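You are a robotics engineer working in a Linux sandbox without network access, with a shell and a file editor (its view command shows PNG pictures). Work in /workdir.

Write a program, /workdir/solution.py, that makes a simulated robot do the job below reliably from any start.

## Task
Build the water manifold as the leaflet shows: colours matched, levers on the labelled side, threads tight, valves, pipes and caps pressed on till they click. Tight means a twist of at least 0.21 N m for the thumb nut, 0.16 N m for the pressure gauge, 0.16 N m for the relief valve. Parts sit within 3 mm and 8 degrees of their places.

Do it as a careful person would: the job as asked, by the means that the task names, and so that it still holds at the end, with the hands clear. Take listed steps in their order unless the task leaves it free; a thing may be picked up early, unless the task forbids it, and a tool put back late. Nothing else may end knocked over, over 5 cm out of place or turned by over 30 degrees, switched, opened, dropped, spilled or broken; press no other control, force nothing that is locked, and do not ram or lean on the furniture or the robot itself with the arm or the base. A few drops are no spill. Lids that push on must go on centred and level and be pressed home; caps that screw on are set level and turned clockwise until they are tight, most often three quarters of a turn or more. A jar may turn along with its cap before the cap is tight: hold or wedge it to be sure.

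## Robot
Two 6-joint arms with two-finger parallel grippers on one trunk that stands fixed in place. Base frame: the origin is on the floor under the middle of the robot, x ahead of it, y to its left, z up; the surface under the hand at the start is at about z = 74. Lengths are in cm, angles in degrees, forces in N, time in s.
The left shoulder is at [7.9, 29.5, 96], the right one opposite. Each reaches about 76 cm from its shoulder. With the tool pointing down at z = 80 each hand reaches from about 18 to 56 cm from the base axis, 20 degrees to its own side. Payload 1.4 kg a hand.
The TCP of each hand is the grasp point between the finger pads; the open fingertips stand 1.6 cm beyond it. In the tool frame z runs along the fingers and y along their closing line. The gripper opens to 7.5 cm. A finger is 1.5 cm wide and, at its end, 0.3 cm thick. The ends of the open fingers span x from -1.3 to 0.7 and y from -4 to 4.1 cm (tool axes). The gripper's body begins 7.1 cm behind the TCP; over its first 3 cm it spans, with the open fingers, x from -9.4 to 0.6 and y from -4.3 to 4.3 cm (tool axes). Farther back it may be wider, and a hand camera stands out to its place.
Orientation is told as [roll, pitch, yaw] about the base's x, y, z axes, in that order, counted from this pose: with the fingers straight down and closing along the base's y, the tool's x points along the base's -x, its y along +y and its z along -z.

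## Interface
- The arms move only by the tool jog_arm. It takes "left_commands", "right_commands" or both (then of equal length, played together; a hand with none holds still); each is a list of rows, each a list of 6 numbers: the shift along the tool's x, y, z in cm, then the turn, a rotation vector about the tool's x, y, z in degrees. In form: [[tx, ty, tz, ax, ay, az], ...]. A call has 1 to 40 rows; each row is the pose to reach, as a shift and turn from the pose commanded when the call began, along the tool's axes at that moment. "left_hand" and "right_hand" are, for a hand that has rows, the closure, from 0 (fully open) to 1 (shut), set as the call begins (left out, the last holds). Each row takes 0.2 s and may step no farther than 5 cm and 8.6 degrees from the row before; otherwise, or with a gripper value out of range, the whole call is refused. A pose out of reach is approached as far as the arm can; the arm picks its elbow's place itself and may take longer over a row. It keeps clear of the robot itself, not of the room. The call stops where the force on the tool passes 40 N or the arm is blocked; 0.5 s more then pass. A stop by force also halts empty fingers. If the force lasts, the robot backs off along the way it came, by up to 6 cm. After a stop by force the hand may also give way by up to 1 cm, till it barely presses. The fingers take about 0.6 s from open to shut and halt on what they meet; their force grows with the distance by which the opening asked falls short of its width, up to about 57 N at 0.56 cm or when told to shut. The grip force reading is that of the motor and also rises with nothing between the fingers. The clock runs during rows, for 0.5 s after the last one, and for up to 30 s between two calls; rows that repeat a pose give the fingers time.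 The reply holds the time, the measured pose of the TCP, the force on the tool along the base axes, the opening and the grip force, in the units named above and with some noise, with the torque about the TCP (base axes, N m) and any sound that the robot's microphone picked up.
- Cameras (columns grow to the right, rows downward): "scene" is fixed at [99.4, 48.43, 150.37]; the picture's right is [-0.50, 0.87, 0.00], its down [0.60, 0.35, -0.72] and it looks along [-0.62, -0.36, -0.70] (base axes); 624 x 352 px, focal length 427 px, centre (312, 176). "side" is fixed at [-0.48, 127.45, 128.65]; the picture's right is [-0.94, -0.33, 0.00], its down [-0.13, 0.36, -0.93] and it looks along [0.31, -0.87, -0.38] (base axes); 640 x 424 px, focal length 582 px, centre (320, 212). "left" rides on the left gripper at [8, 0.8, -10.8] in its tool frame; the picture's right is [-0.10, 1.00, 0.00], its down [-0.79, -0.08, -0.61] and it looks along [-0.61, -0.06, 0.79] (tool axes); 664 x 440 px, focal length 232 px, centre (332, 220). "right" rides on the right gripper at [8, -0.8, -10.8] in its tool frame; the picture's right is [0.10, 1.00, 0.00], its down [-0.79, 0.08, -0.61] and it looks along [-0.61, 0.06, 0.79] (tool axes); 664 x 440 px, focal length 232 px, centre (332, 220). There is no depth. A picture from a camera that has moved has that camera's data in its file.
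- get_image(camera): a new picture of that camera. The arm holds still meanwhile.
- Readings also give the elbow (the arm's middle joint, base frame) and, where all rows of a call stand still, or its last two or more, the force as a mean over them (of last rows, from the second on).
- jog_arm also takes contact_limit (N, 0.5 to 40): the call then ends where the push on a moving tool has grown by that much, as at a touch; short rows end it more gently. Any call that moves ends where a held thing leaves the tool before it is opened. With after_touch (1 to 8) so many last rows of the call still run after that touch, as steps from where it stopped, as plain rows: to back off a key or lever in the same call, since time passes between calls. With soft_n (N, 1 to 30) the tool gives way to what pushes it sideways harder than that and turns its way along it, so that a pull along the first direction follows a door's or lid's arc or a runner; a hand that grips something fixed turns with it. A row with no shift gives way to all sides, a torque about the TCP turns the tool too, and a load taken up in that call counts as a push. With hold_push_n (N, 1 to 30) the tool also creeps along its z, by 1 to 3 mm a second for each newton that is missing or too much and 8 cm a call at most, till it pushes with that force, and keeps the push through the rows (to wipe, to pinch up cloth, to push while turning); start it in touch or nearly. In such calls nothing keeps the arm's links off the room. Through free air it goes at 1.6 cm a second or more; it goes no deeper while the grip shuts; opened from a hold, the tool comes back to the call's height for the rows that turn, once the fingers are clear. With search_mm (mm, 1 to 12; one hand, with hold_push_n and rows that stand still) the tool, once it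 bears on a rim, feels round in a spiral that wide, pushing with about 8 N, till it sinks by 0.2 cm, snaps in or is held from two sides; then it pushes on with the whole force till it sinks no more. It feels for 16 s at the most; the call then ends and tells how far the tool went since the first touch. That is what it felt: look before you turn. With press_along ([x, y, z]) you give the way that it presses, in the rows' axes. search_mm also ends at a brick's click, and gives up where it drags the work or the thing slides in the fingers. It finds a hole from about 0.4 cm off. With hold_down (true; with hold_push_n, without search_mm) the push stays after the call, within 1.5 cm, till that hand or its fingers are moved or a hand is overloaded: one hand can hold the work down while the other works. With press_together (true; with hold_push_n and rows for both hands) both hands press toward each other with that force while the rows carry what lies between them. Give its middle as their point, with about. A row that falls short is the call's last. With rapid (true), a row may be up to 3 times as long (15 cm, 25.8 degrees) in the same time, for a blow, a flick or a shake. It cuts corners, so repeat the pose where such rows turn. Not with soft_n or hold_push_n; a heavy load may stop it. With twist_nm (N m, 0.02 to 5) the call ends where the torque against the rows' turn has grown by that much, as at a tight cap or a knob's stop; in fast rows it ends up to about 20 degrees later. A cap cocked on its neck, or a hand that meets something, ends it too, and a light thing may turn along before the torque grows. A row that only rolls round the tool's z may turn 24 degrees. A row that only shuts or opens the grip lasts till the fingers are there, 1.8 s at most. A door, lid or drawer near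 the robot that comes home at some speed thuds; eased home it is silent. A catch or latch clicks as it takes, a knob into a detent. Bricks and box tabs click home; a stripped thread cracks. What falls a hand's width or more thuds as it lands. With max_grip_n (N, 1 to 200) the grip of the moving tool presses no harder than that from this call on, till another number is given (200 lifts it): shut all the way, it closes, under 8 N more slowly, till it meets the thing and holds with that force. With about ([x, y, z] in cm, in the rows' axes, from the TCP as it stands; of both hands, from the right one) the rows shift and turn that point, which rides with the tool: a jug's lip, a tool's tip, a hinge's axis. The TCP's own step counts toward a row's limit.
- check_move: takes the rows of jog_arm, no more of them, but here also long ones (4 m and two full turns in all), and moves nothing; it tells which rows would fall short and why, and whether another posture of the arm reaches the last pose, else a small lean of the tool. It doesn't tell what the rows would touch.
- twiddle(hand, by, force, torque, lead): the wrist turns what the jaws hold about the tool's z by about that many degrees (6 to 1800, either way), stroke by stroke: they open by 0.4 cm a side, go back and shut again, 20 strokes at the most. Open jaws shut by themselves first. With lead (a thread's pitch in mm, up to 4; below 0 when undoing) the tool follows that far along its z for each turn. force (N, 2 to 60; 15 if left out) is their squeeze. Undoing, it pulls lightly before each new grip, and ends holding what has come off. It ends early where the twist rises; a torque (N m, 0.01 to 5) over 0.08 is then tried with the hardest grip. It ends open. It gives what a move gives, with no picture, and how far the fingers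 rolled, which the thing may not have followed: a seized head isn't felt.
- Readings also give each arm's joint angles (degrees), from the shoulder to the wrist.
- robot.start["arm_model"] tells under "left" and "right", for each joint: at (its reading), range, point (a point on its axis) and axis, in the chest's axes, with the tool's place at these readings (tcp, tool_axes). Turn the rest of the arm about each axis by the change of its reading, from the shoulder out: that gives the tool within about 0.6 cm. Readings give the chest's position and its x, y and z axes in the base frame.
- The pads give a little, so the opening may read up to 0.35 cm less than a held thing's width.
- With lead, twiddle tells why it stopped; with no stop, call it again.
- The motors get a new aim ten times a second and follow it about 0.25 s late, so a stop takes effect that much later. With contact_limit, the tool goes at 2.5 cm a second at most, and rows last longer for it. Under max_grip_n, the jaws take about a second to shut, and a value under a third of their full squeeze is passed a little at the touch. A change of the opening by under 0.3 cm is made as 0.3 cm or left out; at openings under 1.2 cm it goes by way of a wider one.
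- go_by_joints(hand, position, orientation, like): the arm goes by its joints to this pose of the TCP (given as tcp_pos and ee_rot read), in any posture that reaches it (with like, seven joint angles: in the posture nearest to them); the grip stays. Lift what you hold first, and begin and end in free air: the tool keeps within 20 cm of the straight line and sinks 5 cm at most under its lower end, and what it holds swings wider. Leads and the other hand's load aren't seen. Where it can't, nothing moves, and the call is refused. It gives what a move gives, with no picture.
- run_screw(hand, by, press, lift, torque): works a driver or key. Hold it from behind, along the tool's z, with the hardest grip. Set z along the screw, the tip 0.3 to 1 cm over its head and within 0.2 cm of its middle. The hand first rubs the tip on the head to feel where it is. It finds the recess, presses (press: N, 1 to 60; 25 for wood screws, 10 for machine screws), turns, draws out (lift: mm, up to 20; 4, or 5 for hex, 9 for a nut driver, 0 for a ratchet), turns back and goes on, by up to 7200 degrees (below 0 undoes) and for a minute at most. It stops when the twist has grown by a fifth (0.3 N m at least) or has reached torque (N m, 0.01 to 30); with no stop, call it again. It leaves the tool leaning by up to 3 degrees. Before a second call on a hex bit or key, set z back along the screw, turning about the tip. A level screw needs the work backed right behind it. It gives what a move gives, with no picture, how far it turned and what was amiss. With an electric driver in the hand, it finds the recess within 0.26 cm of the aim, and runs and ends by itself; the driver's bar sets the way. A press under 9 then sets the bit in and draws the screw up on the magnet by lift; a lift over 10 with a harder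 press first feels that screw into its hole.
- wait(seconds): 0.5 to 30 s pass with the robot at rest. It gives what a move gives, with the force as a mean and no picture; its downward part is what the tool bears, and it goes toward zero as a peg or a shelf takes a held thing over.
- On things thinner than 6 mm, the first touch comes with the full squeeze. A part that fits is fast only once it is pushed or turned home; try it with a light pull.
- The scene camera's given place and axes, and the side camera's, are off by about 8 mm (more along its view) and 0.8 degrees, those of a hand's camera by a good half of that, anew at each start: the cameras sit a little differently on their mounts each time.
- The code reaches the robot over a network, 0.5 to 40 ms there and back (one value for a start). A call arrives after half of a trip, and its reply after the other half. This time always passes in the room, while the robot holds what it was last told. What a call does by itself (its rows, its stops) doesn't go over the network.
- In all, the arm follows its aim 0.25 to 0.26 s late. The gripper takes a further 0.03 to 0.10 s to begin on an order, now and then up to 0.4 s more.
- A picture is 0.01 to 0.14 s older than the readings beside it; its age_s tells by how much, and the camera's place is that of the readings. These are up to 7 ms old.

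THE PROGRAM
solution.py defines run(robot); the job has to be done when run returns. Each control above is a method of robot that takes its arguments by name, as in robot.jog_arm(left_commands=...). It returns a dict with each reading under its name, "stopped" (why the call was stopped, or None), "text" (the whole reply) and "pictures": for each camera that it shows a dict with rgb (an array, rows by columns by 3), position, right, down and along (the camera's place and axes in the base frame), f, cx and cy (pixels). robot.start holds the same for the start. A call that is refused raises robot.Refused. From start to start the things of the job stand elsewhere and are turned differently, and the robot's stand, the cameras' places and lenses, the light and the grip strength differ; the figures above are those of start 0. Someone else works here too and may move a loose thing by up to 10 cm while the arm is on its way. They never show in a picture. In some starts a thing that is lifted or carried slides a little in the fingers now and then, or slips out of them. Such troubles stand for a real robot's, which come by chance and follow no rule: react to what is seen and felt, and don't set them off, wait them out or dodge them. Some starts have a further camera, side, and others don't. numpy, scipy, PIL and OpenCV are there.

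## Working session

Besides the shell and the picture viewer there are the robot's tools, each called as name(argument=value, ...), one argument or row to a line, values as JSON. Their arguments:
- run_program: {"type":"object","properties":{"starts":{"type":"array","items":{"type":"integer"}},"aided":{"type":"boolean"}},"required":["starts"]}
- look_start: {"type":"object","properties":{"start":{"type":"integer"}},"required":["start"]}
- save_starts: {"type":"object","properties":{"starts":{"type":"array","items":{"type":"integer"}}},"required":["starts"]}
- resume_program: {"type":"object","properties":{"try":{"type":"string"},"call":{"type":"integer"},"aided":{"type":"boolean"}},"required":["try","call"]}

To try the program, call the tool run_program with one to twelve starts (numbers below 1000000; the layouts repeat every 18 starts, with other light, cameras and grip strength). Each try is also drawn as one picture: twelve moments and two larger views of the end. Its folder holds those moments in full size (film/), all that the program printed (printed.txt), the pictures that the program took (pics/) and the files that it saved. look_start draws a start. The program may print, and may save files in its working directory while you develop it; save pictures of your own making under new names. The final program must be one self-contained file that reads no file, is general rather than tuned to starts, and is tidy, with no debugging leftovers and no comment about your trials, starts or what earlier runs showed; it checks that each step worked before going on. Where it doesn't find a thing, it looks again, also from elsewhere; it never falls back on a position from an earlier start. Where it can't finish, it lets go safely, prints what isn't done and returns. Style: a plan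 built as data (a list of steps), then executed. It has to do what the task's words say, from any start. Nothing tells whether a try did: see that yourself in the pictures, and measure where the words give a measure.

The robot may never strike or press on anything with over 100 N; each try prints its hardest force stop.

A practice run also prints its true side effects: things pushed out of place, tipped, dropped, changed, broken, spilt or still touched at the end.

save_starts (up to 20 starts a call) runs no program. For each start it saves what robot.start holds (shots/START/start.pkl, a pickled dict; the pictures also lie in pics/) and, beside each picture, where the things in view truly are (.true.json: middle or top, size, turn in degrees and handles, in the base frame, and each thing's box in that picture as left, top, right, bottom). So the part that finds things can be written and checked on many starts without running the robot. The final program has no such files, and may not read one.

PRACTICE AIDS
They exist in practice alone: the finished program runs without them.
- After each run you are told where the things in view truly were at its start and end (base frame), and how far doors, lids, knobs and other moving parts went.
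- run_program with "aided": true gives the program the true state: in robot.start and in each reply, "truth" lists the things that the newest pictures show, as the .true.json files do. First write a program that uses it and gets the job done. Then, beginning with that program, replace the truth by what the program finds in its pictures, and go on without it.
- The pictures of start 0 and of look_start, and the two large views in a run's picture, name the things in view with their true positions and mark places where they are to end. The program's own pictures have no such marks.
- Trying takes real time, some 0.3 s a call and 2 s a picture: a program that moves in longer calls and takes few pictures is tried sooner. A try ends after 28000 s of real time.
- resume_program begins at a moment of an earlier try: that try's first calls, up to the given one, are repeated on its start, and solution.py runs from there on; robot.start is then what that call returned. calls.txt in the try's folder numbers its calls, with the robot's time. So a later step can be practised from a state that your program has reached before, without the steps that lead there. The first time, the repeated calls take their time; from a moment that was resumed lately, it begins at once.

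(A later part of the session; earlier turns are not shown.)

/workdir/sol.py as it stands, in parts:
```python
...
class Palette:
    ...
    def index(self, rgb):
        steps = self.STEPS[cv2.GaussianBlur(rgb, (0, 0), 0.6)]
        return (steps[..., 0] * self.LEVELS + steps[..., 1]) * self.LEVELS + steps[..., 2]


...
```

View /workdir/tmp/a.png

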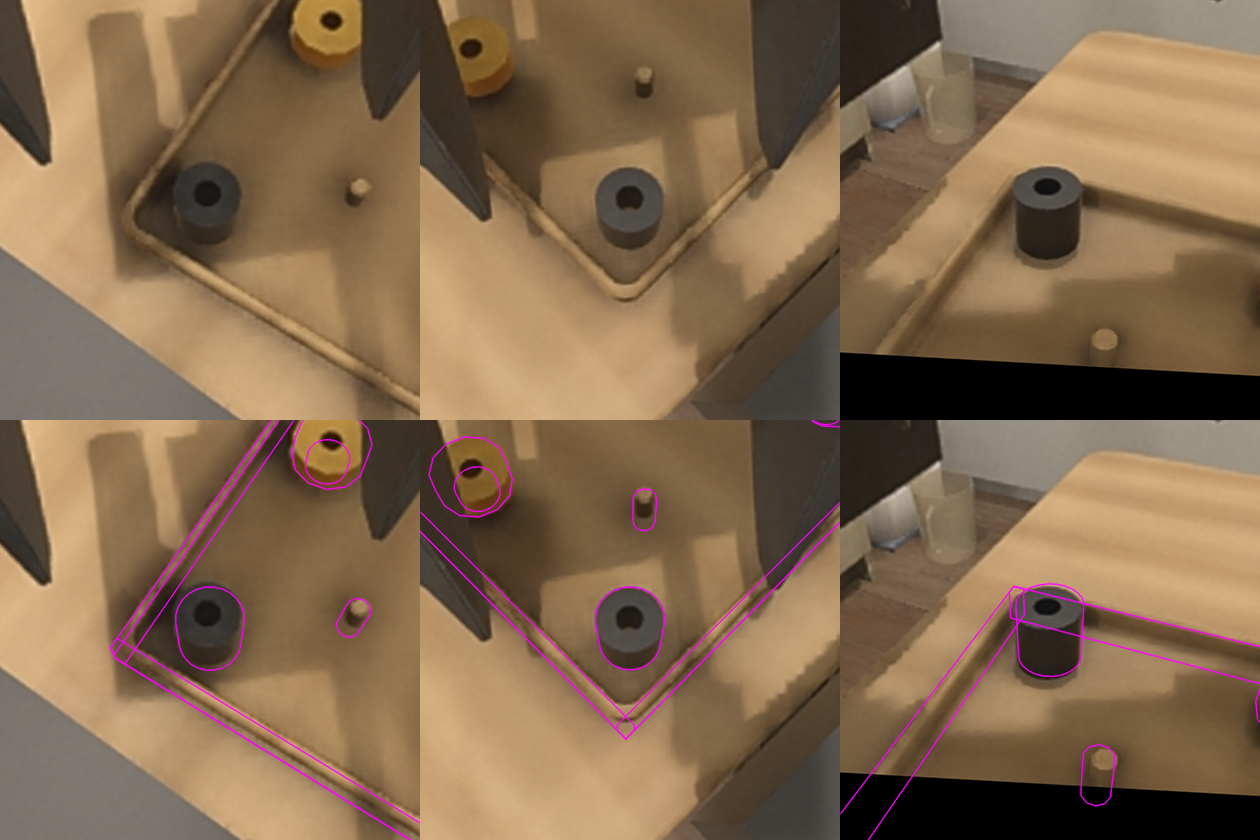

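```bash
cd /workdir && W=170 ./lg 030_start55 1455 1530 "track\|rivals"; echo ...; W=170 ./lg 030_start55 1552 1735 "track\|rivals\|held" | awk 'NR<12 || NR%4==0 || /TROUBLE|carry|!!|is in|inspect|most/'
```

```text
[1457] held 34 0.72 [-0.1 0.1 0.05 0.03 0.01 -0.02] | other 29 [-0.04 0.72 -0.01 -0.14 0. 0.31] 1.68
[1457] mount 224 383 [0.04 0.81 0.35 -0.05 0.01 0.02]
[1463] step [0. 0.] [0.13 -0.01 -0.13 0. 0.03 2.15] push -0.43 F[0. 2. 2.] T(-0.2 2.0 11.2 t7 y61)
[1464] step [0. 0.] [0.13 -0.01 -0.18 -0. 0.02 1.97] push 0.12 F[0. 0. 0.] T(-0.2 2.0 11.0 t7 y61)
[1465] step [0. 0.] [0.32 0. -0.06 -0.01 0.04 1.72] push 0.05 F[1. 2. 3.] T(-0.2 2.0 10.8 t7 y61)
[1466] step [0. 0.] [0.35 -0.12 -0.06 0.02 0.02 1.71] push 0.29 F[0. 2. 2.] T(-0.2 2.0 10.8 t7 y61)
[1467] step [0. 0.] [0.52 -0.33 -0.09 0.1 0.09 1.68] push 0.56 F[-0. 3. 4.] T(-0.2 2.1 10.8 t7 y61)
[1468] step [0. 0.] [0.68 -0.55 -0.01 0.07 0.08 1.65] push 0.67 F[-3. -4. 4.] T(-0.2 2.1 10.8 t7 y61)
[1469] step [0. 0.] [0.68 -0.54 0.09 0.04 0.1 1.67] push 0.72 F[1. 4. 3.] T(-0.2 2.1 10.8 t7 y61)
[1470] step [0. 0.] [0.76 -0.58 0.09 0.05 0.11 1.67] push 0.7 F[0. 3. 2.] T(-0.2 2.1 10.8 t7 y61)
[1471] step [0. 0.] [0.85 -0.75 0.08 0.08 0.07 1.66] push 0.69 F[0. 3. 3.] T(-0.2 2.0 10.8 t7 y61)
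[1472] step [-0.04 -0.02] [-0.51 -0.67 -0. -0.03 -0.61 1.72] push 0.74 F[0. 4. 5.] T(-0.4 1.5 10.9 t6 y62)
[1473] step [0.02 -0.06] [-0.02 -0.94 0.14 0.11 -0.1 1.65] push 0.64 F[0. 2. 4.] T(-0.2 1.9 10.8 t6 y62)
[1474] step [0.08 -0.01] [-0.28 -0.91 0.08 0.08 -0.18 1.7 ] push 0.75 F[-0. 2. 3.] T(-0.3 1.9 10.8 t7 y61)
[1475] step [0.07 0.07] [0.17 -0.94 0.25 -0. 0.08 1.7 ] push 0.71 F[1. 5. 3.] T(-0.3 2.0 10.8 t7 y61)
[1476] step [-0.01 0.11] [-0.05 -0.82 0.21 -0.03 0.04 1.7 ] push 0.69 F[0. 6. 5.] T(-0.4 2.1 10.8 t8 y62)
[1477] step [-0.09 0.08] [0.02 -0.87 0.15 0.03 0.21 1.65] push 0.66 F[-0. 3. 6.] T(-0.4 2.3 10.8 t8 y62)
[1478] step [-0.13 0.01] [-0.98 -0.99 0.4 -0.13 -0.27 1.71] push 0.74 F[0. 4. 5.] T(-0.7 1.9 10.8 t8 y62)
[1479] step [-0.11 -0.08] [-0.22 -0.63 0.31 -0.25 0.1 1.67] push 0.67 F[1. 4. 4.] T(-0.7 2.3 10.8 t9 y62)
[1480] step [-0.05 -0.13] [-1.03 -1.08 0.44 -0.15 -0.3 1.7 ] push 0.72 F[-1. 4. 6.] T(-0.7 1.9 10.8 t8 y62)
[1481] step [0.03 -0.15] [0.14 -0.81 0.31 -0. 0.25 1.68] push 0.7 F[-0. 3. 4.] T(-0.4 2.3 10.8 t9 y62)
[1482] step [0.11 -0.12] [-0.64 -0.7 0.52 -0.01 -0.21 1.71] push 0.72 F[1. 6. 4.] T(-0.5 1.9 10.8 t10 y62)
[1483] step [0.16 -0.05] [0.06 -0.63 0.39 0.06 0.09 1.68] push 0.68 F[0. 4. 5.] T(-0.3 2.1 10.8 t10 y62)
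[1484] step [0.17 0.04] [0.06 -0.61 0.4 0.33 0.16 1.6 ] push 0.62 F[-2. 1. 6.] T(-0.1 2.2 10.7 t10 y62)
[1485] step [0.14 0.12] [-0.15 -0.83 0.42 0.37 0.01 1.6 ] push 0.7 F[0. 4. 5.] T(-0.1 2.1 10.8 t10 y62)
[1486] step [0.07 0.17] [-0.57 -0.74 0.15 0.14 -0.18 1.64] push 0.73 F[0. 2. 5.] T(-0.4 1.9 10.8 t11 y62)
[1487] step [-0.01 0.19] [-0.22 -0.62 0.11 -0.05 0.18 1.65] push 0.71 F[-0. -3. 3.] T(-0.5 2.2 10.8 t11 y62)
[1488] step [-0.09 0.18] [-0.15 -0.66 0.16 -0.05 0.26 1.65] push 0.71 F[1. 0. 3.] T(-0.5 2.3 10.8 t11 y62)
[1489] step [-0.16 0.13] [-0.6 -0.98 0.22 -0.07 0.12 1.66] push 0.7 F[0. 3. 4.] T(-0.6 2.3 10.8 t11 y62)
[1490] step [-0.2 0.05] [-0.76 -1.11 0.37 -0.16 -0.24 1.7 ] push 0.73 F[1. 5. 4.] T(-0.9 2.0 10.8 t12 y62)
[1491] step [-0.21 -0.03] [-0.22 -0.63 0.22 -0.28 0.05 1.66] push 0.67 F[-1. 5. 5.] T(-0.9 2.3 10.8 t13 y62)
[1492] step [-0.19 -0.11] [-0.24 -0.5 0.28 -0.33 0. 1.61] push 0.65 F[-1. 3. 4.] T(-1.0 2.3 10.8 t14 y62)
[1493] step [-0.14 -0.18] [-0.96 -0.78 0.31 -0.27 -0.32 1.6 ] push 0.68 F[0. 6. 5.] T(-1.0 2.0 10.8 t14 y63)
[1494] step [-0.06 -0.22] [-0.02 -0.61 0.34 -0.16 0.04 1.64] push 0.76 F[1. 6. 4.] T(-0.8 2.2 10.8 t15 y62)
[1495] step [0.02 -0.23] [-0.35 -0.53 0.31 -0.14 -0.17 1.62] push 0.67 F[-2. 4. 6.] T(-0.8 2.1 10.8 t16 y62)
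[1496] step [0.1 -0.22] [-0.23 -0.47 0.27 0.05 -0.16 1.61] push 0.69 F[-1. 1. 4.] T(-0.6 2.0 10.8 t16 y62)
[1497] step [0.17 -0.17] [-0.03 -0.79 0.31 0.34 -0.01 1.56] push 0.66 F[-0. 2. 4.] T(-0.3 2.2 10.8 t16 y63)
[1498] step [0.23 -0.1 ] [-0.1 -0.74 0.45 0.36 -0.13 1.58] push 0.72 F[-2. -2. 2.] T(-0.4 2.1 10.8 t17 y63)
[1499] step [0.25 -0.02] [-0.56 -0.72 0.27 0.3 -0.4 1.62] push 0.73 F[0. 4. 6.] T(-0.5 1.9 10.8 t17 y63)
[1500] step [0.25 0.06] [-0.37 -0.72 0.26 0.28 0.04 1.62] push 0.7 F[0. 2. 4.] T(-0.5 2.3 10.8 t17 y63)
[1501] step [0.22 0.14] [-0.21 -0.6 0.21 0.24 0.19 1.58] push 0.67 F[0. 3. 4.] T(-0.5 2.4 10.8 t18 y63)
[1502] step [0.17 0.21] [-0.54 -0.87 0.22 0.18 -0.11 1.61] push 0.72 F[1. 3. 4.] T(-0.7 2.2 10.8 t18 y63)
[1503] step [0.1 0.25] [0.19 -0.73 0.08 0.12 0.48 1.4 ] push 0.5 F[1. 3. 0.] T(-0.6 2.7 10.6 t19 y63)
[1504] step [0.02 0.28] [-0.38 -0.41 0.13 -0.06 0.07 1.1 ] push 0.39 F[0. -0. 4.] T(-0.8 2.4 10.3 t20 y63)
[1505] step [-0.07 0.27] [-0.19 -0.74 0.27 0.02 0.26 1.06] push 0.66 F[1. 4. 6.] T(-0.8 2.5 10.3 t20 y63)
[1506] step [-0.15 0.24] [-0.65 -1.06 0.21 0.1 0.04 1.05] push 0.68 F[0. 4. 4.] T(-0.8 2.4 10.3 t20 y63)
[1507] sink [-0.74 -1.23 0.27 0.15 0. 1.05] push 0.8 F[0. 3. 4.] T(-0.8 2.4 10.3 t21 y63)
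[1508] sink [-0.48 -1.26 0.36 0.13 0.01 1.05] push 0.81 F[-0. 3. 4.] T(-0.8 2.4 10.3 t21 y63)
[1509] sink [-0.4 -1.29 0.43 0.14 0.02 1.06] push 0.81 F[-1. 2. 3.] T(-0.8 2.4 10.3 t21 y63)
[1511] held 23 0.47 [-0. -0.05 0.02 0.08 -0.02 0.05] | other 22 [-0.07 -0.26 0.13 -0.24 -0.02 -0.19] 1.69
[1511] is in? [-0.45 -1.22 0.36 0.22 -0.01 1.06]
[1511] most push 14
[1513] !! right None heard: thud [0.2 0.4 0.2]
[1516] inspect [48, 50, 34] 69 [-1.47 -0.15 0. -0.01 0.01 0.27] mount 211 359 
[1516] TROUBLE pipe 2 the red pipe is not home yet 
[1516] checkpoint == pipe 2 sim 2084.8
[1516] carry red pipe [36. 0.18 86.97] 1.0 l w1.8 -11>-10
[1523] plate 105 0.85 [-0.02 -0.03 0.62 -0.17 0.1 -0.09]
[1523] TROUBLE pipe 2 the red pipe is not where it was 
[1523] checkpoint == pipe 2 sim 2099.2
[1523] carry red pipe [35.81 0.19 86.97] 1.0 l w1.8 -10>-10
[1529] plate 106 0.87 [0.02 0.07 0.11 -0.03 0.01 -0.1 ]
[1529] TROUBLE pipe 2 the red pipe is not where it was 
[1529] checkpoint == pipe 2 sim 2105.7
...
[1552] found red pipe [43.67 0.49 74.9 ] 0.03 0.82 0.78
[1552] survey 6 missing [] trays {1: array([-0.73, -7.8 , 31.64]), -1: array([-0.73, -2.55, -32.61])}
[1552] carry red pipe [43.67 0.49 74.9 ] 0.03 l w6.9 -20>-5 stop[30. 33.]
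[1575] down [0.49 0.8 -0.06 -0.21 0.11 -0.16] open 7.5 F[1. 1. 4.]
[1576] shut 6.9 6.9 [0.4 0.42 0.14 -0.09 0.08 -0.15]
[1587] step [0. 0.] [-0.13 0.24 0.12 0.12 0.03 0.65] push -0.43 F[-1. -0. -1.] T(-3.8 31.6 0.3 t81 y-18)
[1588] step [0. 0.] [-0.04 0.13 -0.07 0.13 -0.06 0.39] push 0.03 F[-0. 1. 1.] T(-3.8 31.5 0.1 t81 y-18)
[1589] step [0. 0.] [-0.04 0.12 -0.02 0.04 -0.07 0.2 ] push 0.11 F[-0. -0. 2.] T(-3.9 31.5 -0.1 t81 y-18)
[1590] step [0. 0.] [-0.05 0.12 -0.19 0.03 -0.07 0.15] push 0.25 F[-0. -1. 5.] T(-3.9 31.5 -0.1 t81 y-18)
[1591] step [0. 0.] [-0.04 0.12 -0.09 0.02 -0.06 0.11] push 0.51 F[-3. -0. 9.] T(-3.9 31.5 -0.1 t81 y-18)
[1592] sink [0.05 0.11 -0.1 0.01 -0.03 0.14] push 0.52 F[2. 0. 7.] T(-3.9 31.5 -0.1 t81 y-18)
[1593] sink [0.33 -0.13 -0.13 0.03 -0.03 0.14] push 0.49 F[1. 0. 8.] T(-4.0 31.5 -0.1 t82 y-18)
[1596] carry red pipe [29.48 29.09 75.32] 0.03 r w1.8 -43>45
[1623] mount 105 195 [-0.37 -0.17 -0.03 -0.14 0.26 -0.25]
[1641] step [0. 0.] [-0.09 -0.26 -0.33 -0.03 -0.04 1.66] push -0.07 F[5. 2. 2.] T(0.4 1.6 10.9 t10 y-148)
[1645] step [0. 0.] [0.21 -0.34 -0.3 0.02 0.07 1.49] push 0.71 F[1. -0. 3.] T(0.5 1.7 10.8 t10 y-148)
[1649] step [-0.04 -0.02] [0.68 -0.3 -0.08 -0.05 0.18 1.48] push 0.67 F[-2. -1. 3.] T(0.5 1.7 10.8 t10 y-148)
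[1653] step [-0.01 0.11] [0.74 -0.17 -0.14 0.06 -0.02 1.52] push 0.74 F[1. 0. 4.] T(0.5 1.6 10.8 t10 y-148)
[1657] step [-0.05 -0.13] [0.85 0. -0.19 -0.14 -0.07 1.51] push 0.7 F[1. 0. 2.] T(0.3 1.5 10.8 t11 y-148)
[1661] step [0.17 0.04] [0.91 -0.05 0.07 0.1 -0.01 1.51] push 0.68 F[-1. -0. 2.] T(0.5 1.6 10.8 t11 y-147)
[1665] step [-0.09 0.18] [1.01 0.12 -0.21 -0.01 0.12 1.5 ] push 0.66 F[1. -2. 2.] T(0.5 1.6 10.8 t11 y-148)
[1669] step [-0.19 -0.11] [0.94 -0.13 0.01 -0.23 0.06 1.49] push 0.7 F[-2. -0. 1.] T(0.3 1.6 10.8 t12 y-147)
[1673] step [0.1 -0.22] [0.97 0.08 -0.08 0.07 -0.35 1.5 ] push 0.68 F[1. 1. 4.] T(0.5 1.2 10.8 t13 y-147)
[1677] step [0.25 0.06] [0.8 0.07 -0.14 0.04 0.1 1.51] push 0.75 F[4. 0. 3.] T(0.6 1.5 10.8 t14 y-148)
[1681] step [0.02 0.28] [0.93 -0.13 -0.21 0.12 0.21 1.51] push 0.67 F[2. -1. 2.] T(0.7 1.6 10.8 t14 y-147)
[1685] step [-0.27 0.12] [0.97 -0.2 -0.17 -0.28 0.12 1.47] push 0.69 F[-0. -1. 1.] T(0.2 1.6 10.8 t14 y-147)
[1689] step [-0.23 -0.2 ] [0.91 -0.05 0.07 -0.2 -0.18 1.5 ] push 0.68 F[1. 1. 0.] T(0.3 1.3 10.8 t14 y-147)
[1693] step [0.07 -0.31] [0.93 -0.04 0.07 0.06 -0.31 1.38] push 0.66 F[0. -0. 2.] T(0.6 1.1 10.7 t15 y-147)
[1716] step [0. 0.] [0.2 -0.43 0.05 0.12 0.09 2.31] push -0.14 F[3. 1. 1.] T(0.4 2.0 12.4 t2 y-147)
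[1720] step [0. 0.] [0.17 -0.38 0.12 0.03 0.03 0.95] push -0.05 F[-2. -1. 0.] T(0.3 1.9 11.1 t2 y-147)
[1722] is in? [0.75 -0.34 0.21 0.02 0.17 0.69]
[1722] most push 11
[1724] !! right None heard: thud [1.5 -0.4 -0.4]
[1727] inspect [0, 0, 0] 43 [0.21 -0.15 0. -0. -0. -0.01] mount 121 240 
[1730] inspect [0, 0, 0] 87 [0. 0. 0. 0. 0. 0.] mount 348 642 
[1730] TROUBLE pipe 2 the red pipe is not on its place 
```

```bash
cd /workdir && cat > tmp/st3.py <<'E'
import glob,re,sys
pat=sys.argv[1]
for run in sorted(glob.glob('runs/02[68]_start*')+glob.glob('runs/03*_start*')):
    L=open(run+'/dbg.txt').read().split('\n'); idx=[i for i,l in enumerate(L) if ' carry ' in l or 'checkpoint' in l]+[len(L)]
    for a,b in zip(idx,idx[1:]):
        l=L[a]
        if ' carry ' not in l or not re.search(pat,l) or 'stop' in l or 'SHOVE' in l: continue
        B=L[a:b]; g=re.search(r'([\d.-]+) ([lr]) w(\S+) (\S+)>(\S+)',l)
        if abs(int(g[5]))<int(sys.argv[2]): continue
        steps=[x for x in B if ' step ' in x]; T=[re.search(r'T\((\S+) (\S+) (\S+) t(\d+)',x) for x in steps]; T=[t for t in T if t]
        held=[re.search(r'held (\d+) (\S+)',x).groups() for x in B if re.search(r'held \d',x)]; w=[x.split()[-2 if 0 else 2] for x in B if ' shut ' in x]
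        tr=[x[x.index('TROUBLE')+8:][:60] for x in B if 'TROUBLE' in x]
        print(run[5:8],run[-2:],l.split()[0],l.split()[2],g[2],g[3],g[4]+'>'+g[5],'shut',*w,'held',' '.join(h[0]+'/'+h[1] for h in held[:3]),'| steps',len(steps),'tilt',T and (T[0][4],T[-1][4]),'thud' if any('thud' in x for x in B) else '',*tr)
E
./py tmp/st3.py pipe 36
```

```text
026 36 [1332] blue r 1.55 -45>-45 shut 2.09 pipe held  | steps 0 tilt []  pipe 1 the fingers did not shut on the blue pipe as they sho
026 36 [1348] red r 1.8 -33>55 shut 1.73 held 3/0.06 18/0.41 22/0.5 | steps 7 tilt ('1', '1')  pipe 2 the red pipe is not home yet
026 36 [1522] blue r 1.55 -45>-45 shut 1.87 held 70/0.8 69/0.78 70/0.8 | steps 6 tilt ('1', '1')  pipe 1 the blue pipe is not home yet
028 42 [1040] blue l 1.8 -40>-40 shut 1.9 held 77/0.61 104/0.85 107/0.88 | steps 6 tilt ('1', '1') 
028 42 [1179] white r 1.8 33>-55 shut 1.67 held 133/0.92 102/0.7 106/0.74 | steps 13 tilt ('6', '5')  pipe 3 the white pipe is not home yet 
028 48 [1468] blue l 1.8 -40>-40 shut 2.14 held 111/0.85 111/0.86 114/0.88 | steps 5 tilt ('0', '0') 
028 48 [1562] red l 1.8 38>-50 shut 2.14 held 131/0.91 95/0.66 91/0.63 | steps 98 tilt ('0', '15')  pipe 2 the red pipe is not on its place 
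028 50 [1203] blue r 1.8 -40>-40 shut 2.12 held 79/0.67 81/0.69 82/0.7 | steps 22 tilt ('3', '7')  pipe 1 the blue pipe is not home yet 
028 50 [1285] red r 1.8 33>-55 shut 2.14 held 120/0.92 109/0.84 113/0.88 | steps 47 tilt ('0', '1')  pipe 2 the red pipe is not home yet 
028 50 [1508] green r 1.8 38>-50 shut 2.14 held 120/0.94 109/0.86 95/0.75 | steps 6 tilt [] 
030 52 [1172] red r 1.8 33>-55 shut 1.75 held 71/0.58 113/0.83 109/0.84 | steps 5 tilt ('1', '1')  pipe 2 the red pipe is not home yet 
030 53 [1541] red l 1.8 38>-50 shut 2.13 held 126/0.97 86/0.61 50/0.38 | steps 6 tilt ('0', '1') 
030 54 [1011] blue r 1.8 -38>50 shut 1.68 held 38/0.9 25/0.61 | steps 6 tilt ('0', '0') 
030 55 [1429] red r 1.8 -48>40 shut 1.72 held 25/0.78 33/0.7 34/0.72 | steps 44 tilt ('7', '20') thud pipe 2 the red pipe is not home yet 
030 55 [1596] red r 1.8 -43>45 shut 1.69 held 12/0.27 8/0.19 25/0.53 | steps 61 tilt ('10', '2') thud pipe 2 the red pipe is not on its place 
030 56 [1269] blue l 1.8 -45>-45 shut 1.96 held 95/0.78 102/0.83 94/0.76 | steps 5 tilt ('2', '2') 
030 56 [1356] red l 1.8 38>-50 shut 2.21 held 130/0.94 116/0.83 93/0.67 | steps 123 tilt ('1', '3')  pipe 2 the red pipe does not find its way in 
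030 57 [1134] red r 1.8 38>-50 shut 2.11 held 117/0.8 117/0.8 128/0.88 | steps 6 tilt ('0', '0')  pipe 2 the red pipe is not home yet 
030 57 [1212] white r 1.8 -40>-40 shut 1.67 held 99/0.83 99/0.82 101/0.83 | steps 25 tilt ('4', '6')  pipe 3 the white pipe is not home yet 
030 57 [1313] green r 1.8 -40>-40 shut 1.89 held 88/0.73 80/0.67 89/0.74 | steps 33 tilt [] 
030 58 [1007] blue r 1.8 -38>50 shut 1.68 held 38/0.88 32/0.78 | steps 4 tilt ('0', '1') 
030 59 [1438] red r 1.8 33>-55 shut 2.15 held 124/0.92 105/0.78 101/0.74 | steps 11 tilt ('0', '8')  pipe 2 the red pipe is not home yet 
030 59 [1612] green r 1.8 28>-60 shut 2.15 held 114/0.84 118/0.88 119/0.89 | steps 32 tilt []  pipe 4 the green pipe is not on its place 
030 61 [1280] blue l 1.8 -45>-45 shut 1.94 held 102/0.78 95/0.73 89/0.68 | steps 155 tilt ('2', '91')  pipe 1 the blue pipe does not find its way in 
030 61 [1517] blue l 1.8 33>-55 shut 2.2 held 151/0.94 126/0.77 134/0.82 | steps 6 tilt ('0', '1')  pipe 1 the blue pipe is not home yet 
030 61 [1645] red l 1.8 38>-50 shut 2.2 held 149/0.95 134/0.86 132/0.84 | steps 7 tilt ('1', '0') 
030 61 [1703] white l 1.8 -40>-40 shut 1.98 held 83/0.67 74/0.6 73/0.59 | steps 13 tilt ('2', '2') 
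030 61 [1764] green r 1.8 -40>-40 shut 2.11 held 92/0.74 95/0.77 93/0.75 | steps 15 tilt []  pipe 4 the green pipe is not home yet 
030 63 [1655] red r 1.55 -43>45 shut 1.48 held 60/0.7 25/0.29 29/0.33 | steps 9 tilt ('0', '1')  pipe 2 the red pipe is not home yet 
030 63 [1781] green r 1.55 -33>55 shut 1.48 held 65/0.71 71/0.79 70/0.77 | steps 61 tilt []  pipe 4 the green pipe is not home yet 
030 65 [1174] blue r 1.8 33>-55 shut 2.2 held 138/0.9 138/0.88 | steps 4 tilt ('1', '0') 
030 69 [1715] blue l 1.8 33>-55 shut 2.13 held 120/0.88 120/0.88 120/0.88 | steps 6 tilt ('1', '0')  pipe 1 the blue pipe is not home yet 
030 69 [1801] red r 1.8 13>-75 shut 2.13 held 134/0.86 104/0.68 79/0.51 | steps 5 tilt ('1', '1')  pipe 2 the red pipe is not home yet 
```

```bash
cd /workdir && ./py tmp/st3.py pipe 0 | awk '{split($7,a,">"); if (a[2]>-36 && a[2]<36) print}' | sed 's/.*\] //; s/shut//; s/held.*|/|/' | awk '{printf "%s %s %s %s %s %s%s; ", $3,$4,$5,$8,$10,$11,$12}' ; echo; W=150 ./lg 030_start56 1356 1530 "track\|rivals" | awk 'NR<22 || NR%9==0 || /TROUBLE|carry|!!|is in|inspect|most|mount|held/'
```

```text
1.8 -20>-20 1.69 6 ('2', '2');      ;      ;      ; 1.8 -15>-15 1.71 6 ('0', '0');      ;      ; 1.8 -20>-20 1.68 16 ('3', '3');      ;      ;      ; 1.8 -20>-20 1.87 4 ('1', '0'); 1.8 -20>-20 1.9 6 ('1', '1');      ; 1.8 -15>-15 1.89 19 ('1', '1');      ; 1.8 -20>-20 1.69 5 ('1', '1'); 1.8 -15>-15 1.69 5 ('1', '1');      ; blue pipe the slipped of theright; 1.8 -15>-15 2.13 5 ('1', '1'); the red pipe where was ; the red pipe where was ; 1.8 -5>-5 1.71 6 ('1', '1');      ; 1.8 -15>-15 1.74 4 ('1', '1'); 1.8 -35>-35 1.93 6 ('3', '3');      ; the left arm a fell short;      ; 1.8 -10>-10 1.85 6 ('0', '1');      ;      ; 8 blue pipe pipe out ofthe; 1.8 -35>-35 2.12 5 ('0',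 '1');      ; 1.8 -20>-20 1.72 16 ('0', '1');      ;      ; 1.8 -15>-15 2.07 5 ('1', '1');      ; 1.8 -5>-5 1.72 5 ('0', '0');      ;      ;      ; 1.8 -20>-20 1.72 5 ('0', '1');      ; 
[1356] carry red pipe [30.86 7.48 74.92] 0.03 l w1.8 38>-50
[1372] down [0.23 -0.01 -0.31 0.01 0.02 0.07] open 4.86 F[2. -3. -1.]
[1373] shut 2.21 1.8 [0.03 0.01 -0.01 0.07 0.02 0.07]
[1377] held 130 0.94 [0.25 0.12 0.02 -0.02 -0.02 -0.13] | other 126 [0.26 0.02 0.05 -0.02 -0.02 -0.13] 2.21
[1380] held 116 0.83 [0.05 -0.88 -0.02 -0.03 -0.01 0.1 ] | other 107 [0.06 -1.48 -0.01 -0.07 -0.01 0.17] 2.21
[1380] mount 164 236 [0.17 -0.13 0.43 0.29 -0.03 0.11]
[1384] held 93 0.67 [0.12 -0.6 -0.06 -0.03 -0.01 0.04] | other 32 [-0.19 -29.87 0.06 -2.92 0.04 2.16] 2.21
[1384] mount 171 258 [0.13 -0.05 0.71 0.32 0.1 0.1 ]
[1391] step [0. 0.] [0.05 0.08 -0.03 -0.02 0.05 2.25] push -0.2 F[-0. 0. -0.] T(-0.1 2.4 11.7 t1 y16)
[1392] step [0. 0.] [0. -0.34 0.05 0.2 0.03 2.24] push 0.09 F[0. 0. 0.] T(0.0 2.4 11.7 t1 y16)
[1393] step [0. 0.] [-0.07 -0.43 0.03 0.13 0.01 1.93] push 0.08 F[2. 0. 2.] T(0.0 2.4 11.4 t1 y16)
[1394] step [0. 0.] [-0.02 -0.29 0.04 -0.02 0.05 1.58] push -0.05 F[1. 0. 0.] T(-0.2 2.4 11.0 t1 y16)
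[1395] step [0. 0.] [-0.12 -0.59 -0.03 0.05 0.02 1.37] push 0.04 F[2. 1. -0.] T(-0.1 2.4 10.9 t1 y16)
[1396] step [0. 0.] [-0.19 -0.95 0.15 0.19 0.01 1.36] push 0.43 F[3. 1. 5.] T(0.0 2.4 10.9 t1 y16)
[1397] step [0. 0.] [-0.28 -1.26 0.29 0.25 -0.06 1.34] push 0.68 F[-0. 1. 5.] T(0.0 2.4 10.9 t1 y17)
[1398] step [0. 0.] [-0.46 -1.65 0.13 0.24 -0.11 1.35] push 0.71 F[1. 0. 3.] T(0.0 2.4 10.8 t2 y17)
[1399] step [0. 0.] [-0.51 -2.11 0. 0.21 -0.11 1.36] push 0.71 F[2. 0. 3.] T(0.0 2.4 10.8 t2 y16)
[1400] step [-0.04 -0.02] [-0.57 -1.11 -0.13 -0.46 -0.08 1.35] push 0.69 F[-0. 1. 3.] T(-0.6 2.4 10.9 t1 y16)
[1401] step [0.02 -0.06] [-0.6 -1.04 -0.17 -0.27 -0.13 1.38] push 0.73 F[1. 1. 2.] T(-0.5 2.4 10.9 t1 y16)
[1402] step [0.08 -0.01] [-0.7 -1.07 -0.2 -0.13 -0.11 1.35] push 0.67 F[1. 0. 4.] T(-0.3 2.4 10.9 t1 y16)
[1403] step [0.07 0.07] [-0.62 -1.03 -0.31 -0.01 0.04 1.36] push 0.7 F[-0. 2. 5.] T(-0.2 2.5 10.9 t1 y16)
[1409] step [0.03 -0.15] [-0.81 -1.05 0.05 0.01 -0.06 1.38] push 0.72 F[2. 1. 5.] T(-0.2 2.4 10.9 t1 y16)
[1418] step [-0.2 0.05] [-1.17 -1.04 -0.17 -0.12 0.21 1.36] push 0.73 F[2. 0. 5.] T(-0.3 2.7 10.9 t1 y16)
[1427] step [0.25 -0.02] [-1. -1.11 -0.34 0.19 -0.25 1.19] push 0.57 F[-1. 1. 3.] T(-0.1 2.2 10.7 t1 y16)
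[1436] step [-0.27 0.12] [-1.1 -0.9 -0.11 -0.47 0.04 1.34] push 0.64 F[0. 1. 6.] T(-0.7 2.6 10.9 t1 y16)
[1448] held 109 0.78 [-0.15 0.49 -0.07 0.06 -0. -0.15] | other 112 [-0.16 1.49 -0.11 0.15 -0. -0.24] 2.21
[1448] mount 174 243 [0.29 -0.1 0.75 0.36 0.14 0.11]
[1452] held 90 0.63 [0.1 0.02 -0.02 0.03 -0. -0.05] | other 42 [-0.18 -29.63 0.11 -2.81 0.03 2.01] 2.21
[1452] mount 173 264 [0.21 -0.13 0.79 0.33 0.12 0.12]
[1458] step [0. 0.] [-0.37 -0.82 0.03 0.17 -0.18 1.36] push 0.7 F[2. 1. 4.] T(0.0 2.2 10.8 t3 y17)
[1467] step [-0.13 0.01] [-0.61 -0.83 0.07 0.04 0.19 1.38] push 0.72 F[2. 0. 4.] T(-0.1 2.5 10.8 t3 y16)
[1476] step [-0.01 0.19] [-0.94 -0.82 -0.28 0.02 -0.01 1.34] push 0.68 F[2. 0. 4.] T(-0.2 2.4 10.8 t3 y16)
[1485] step [0.1 -0.22] [-0.62 -0.73 0.04 0.03 -0.29 1.31] push 0.64 F[-0. 1. 3.] T(-0.1 2.1 10.8 t4 y16)
[1494] step [-0.07 0.27] [-1.19 -0.77 -0.23 -0.01 0.23 1.34] push 0.69 F[1. 0. 5.] T(-0.2 2.6 10.8 t3 y16)
[1503] step [-0.1 -0.3] [-0.48 -0.77 0.41 -0.15 -0.36 1.38] push 0.7 F[1. 0. 2.] T(-0.3 2.1 10.8 t4 y17)
[1509] held 111 0.77 [0.07 -0.13 -0.12 -0.04 -0.01 -0.03] | other 110 [0.13 -0.36 -0.03 -0.09 -0.01 0.02] 2.21
[1509] mount 171 241 [0.24 -0.15 0.75 0.35 0.1 0.08]
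[1513] held 91 0.65 [-0.07 -0.04 0.1 -0. 0.01 0.01] | other 93 [-0.15 5.04 0.12 0.26 0.01 -0.12] 2.21
[1513] mount 180 261 [0.22 -0.19 0.73 0.32 0.09 0.1 ]
[1518] step [0. 0.] [0.12 -0.3 0.3 0.05 0.07 1.79] push 0.01 F[2. -0. 2.] T(-0.1 2.4 11.1 t6 y16)
[1526] TROUBLE pipe 2 the red pipe does not find its way in 
[1530] held 110 0.76 [-0.03 0.59 0.11 0.08 0.01 -0.06] | other 126 [-0.14 2.15 0.09 0.22 0.01 -0.21] 2.21
```

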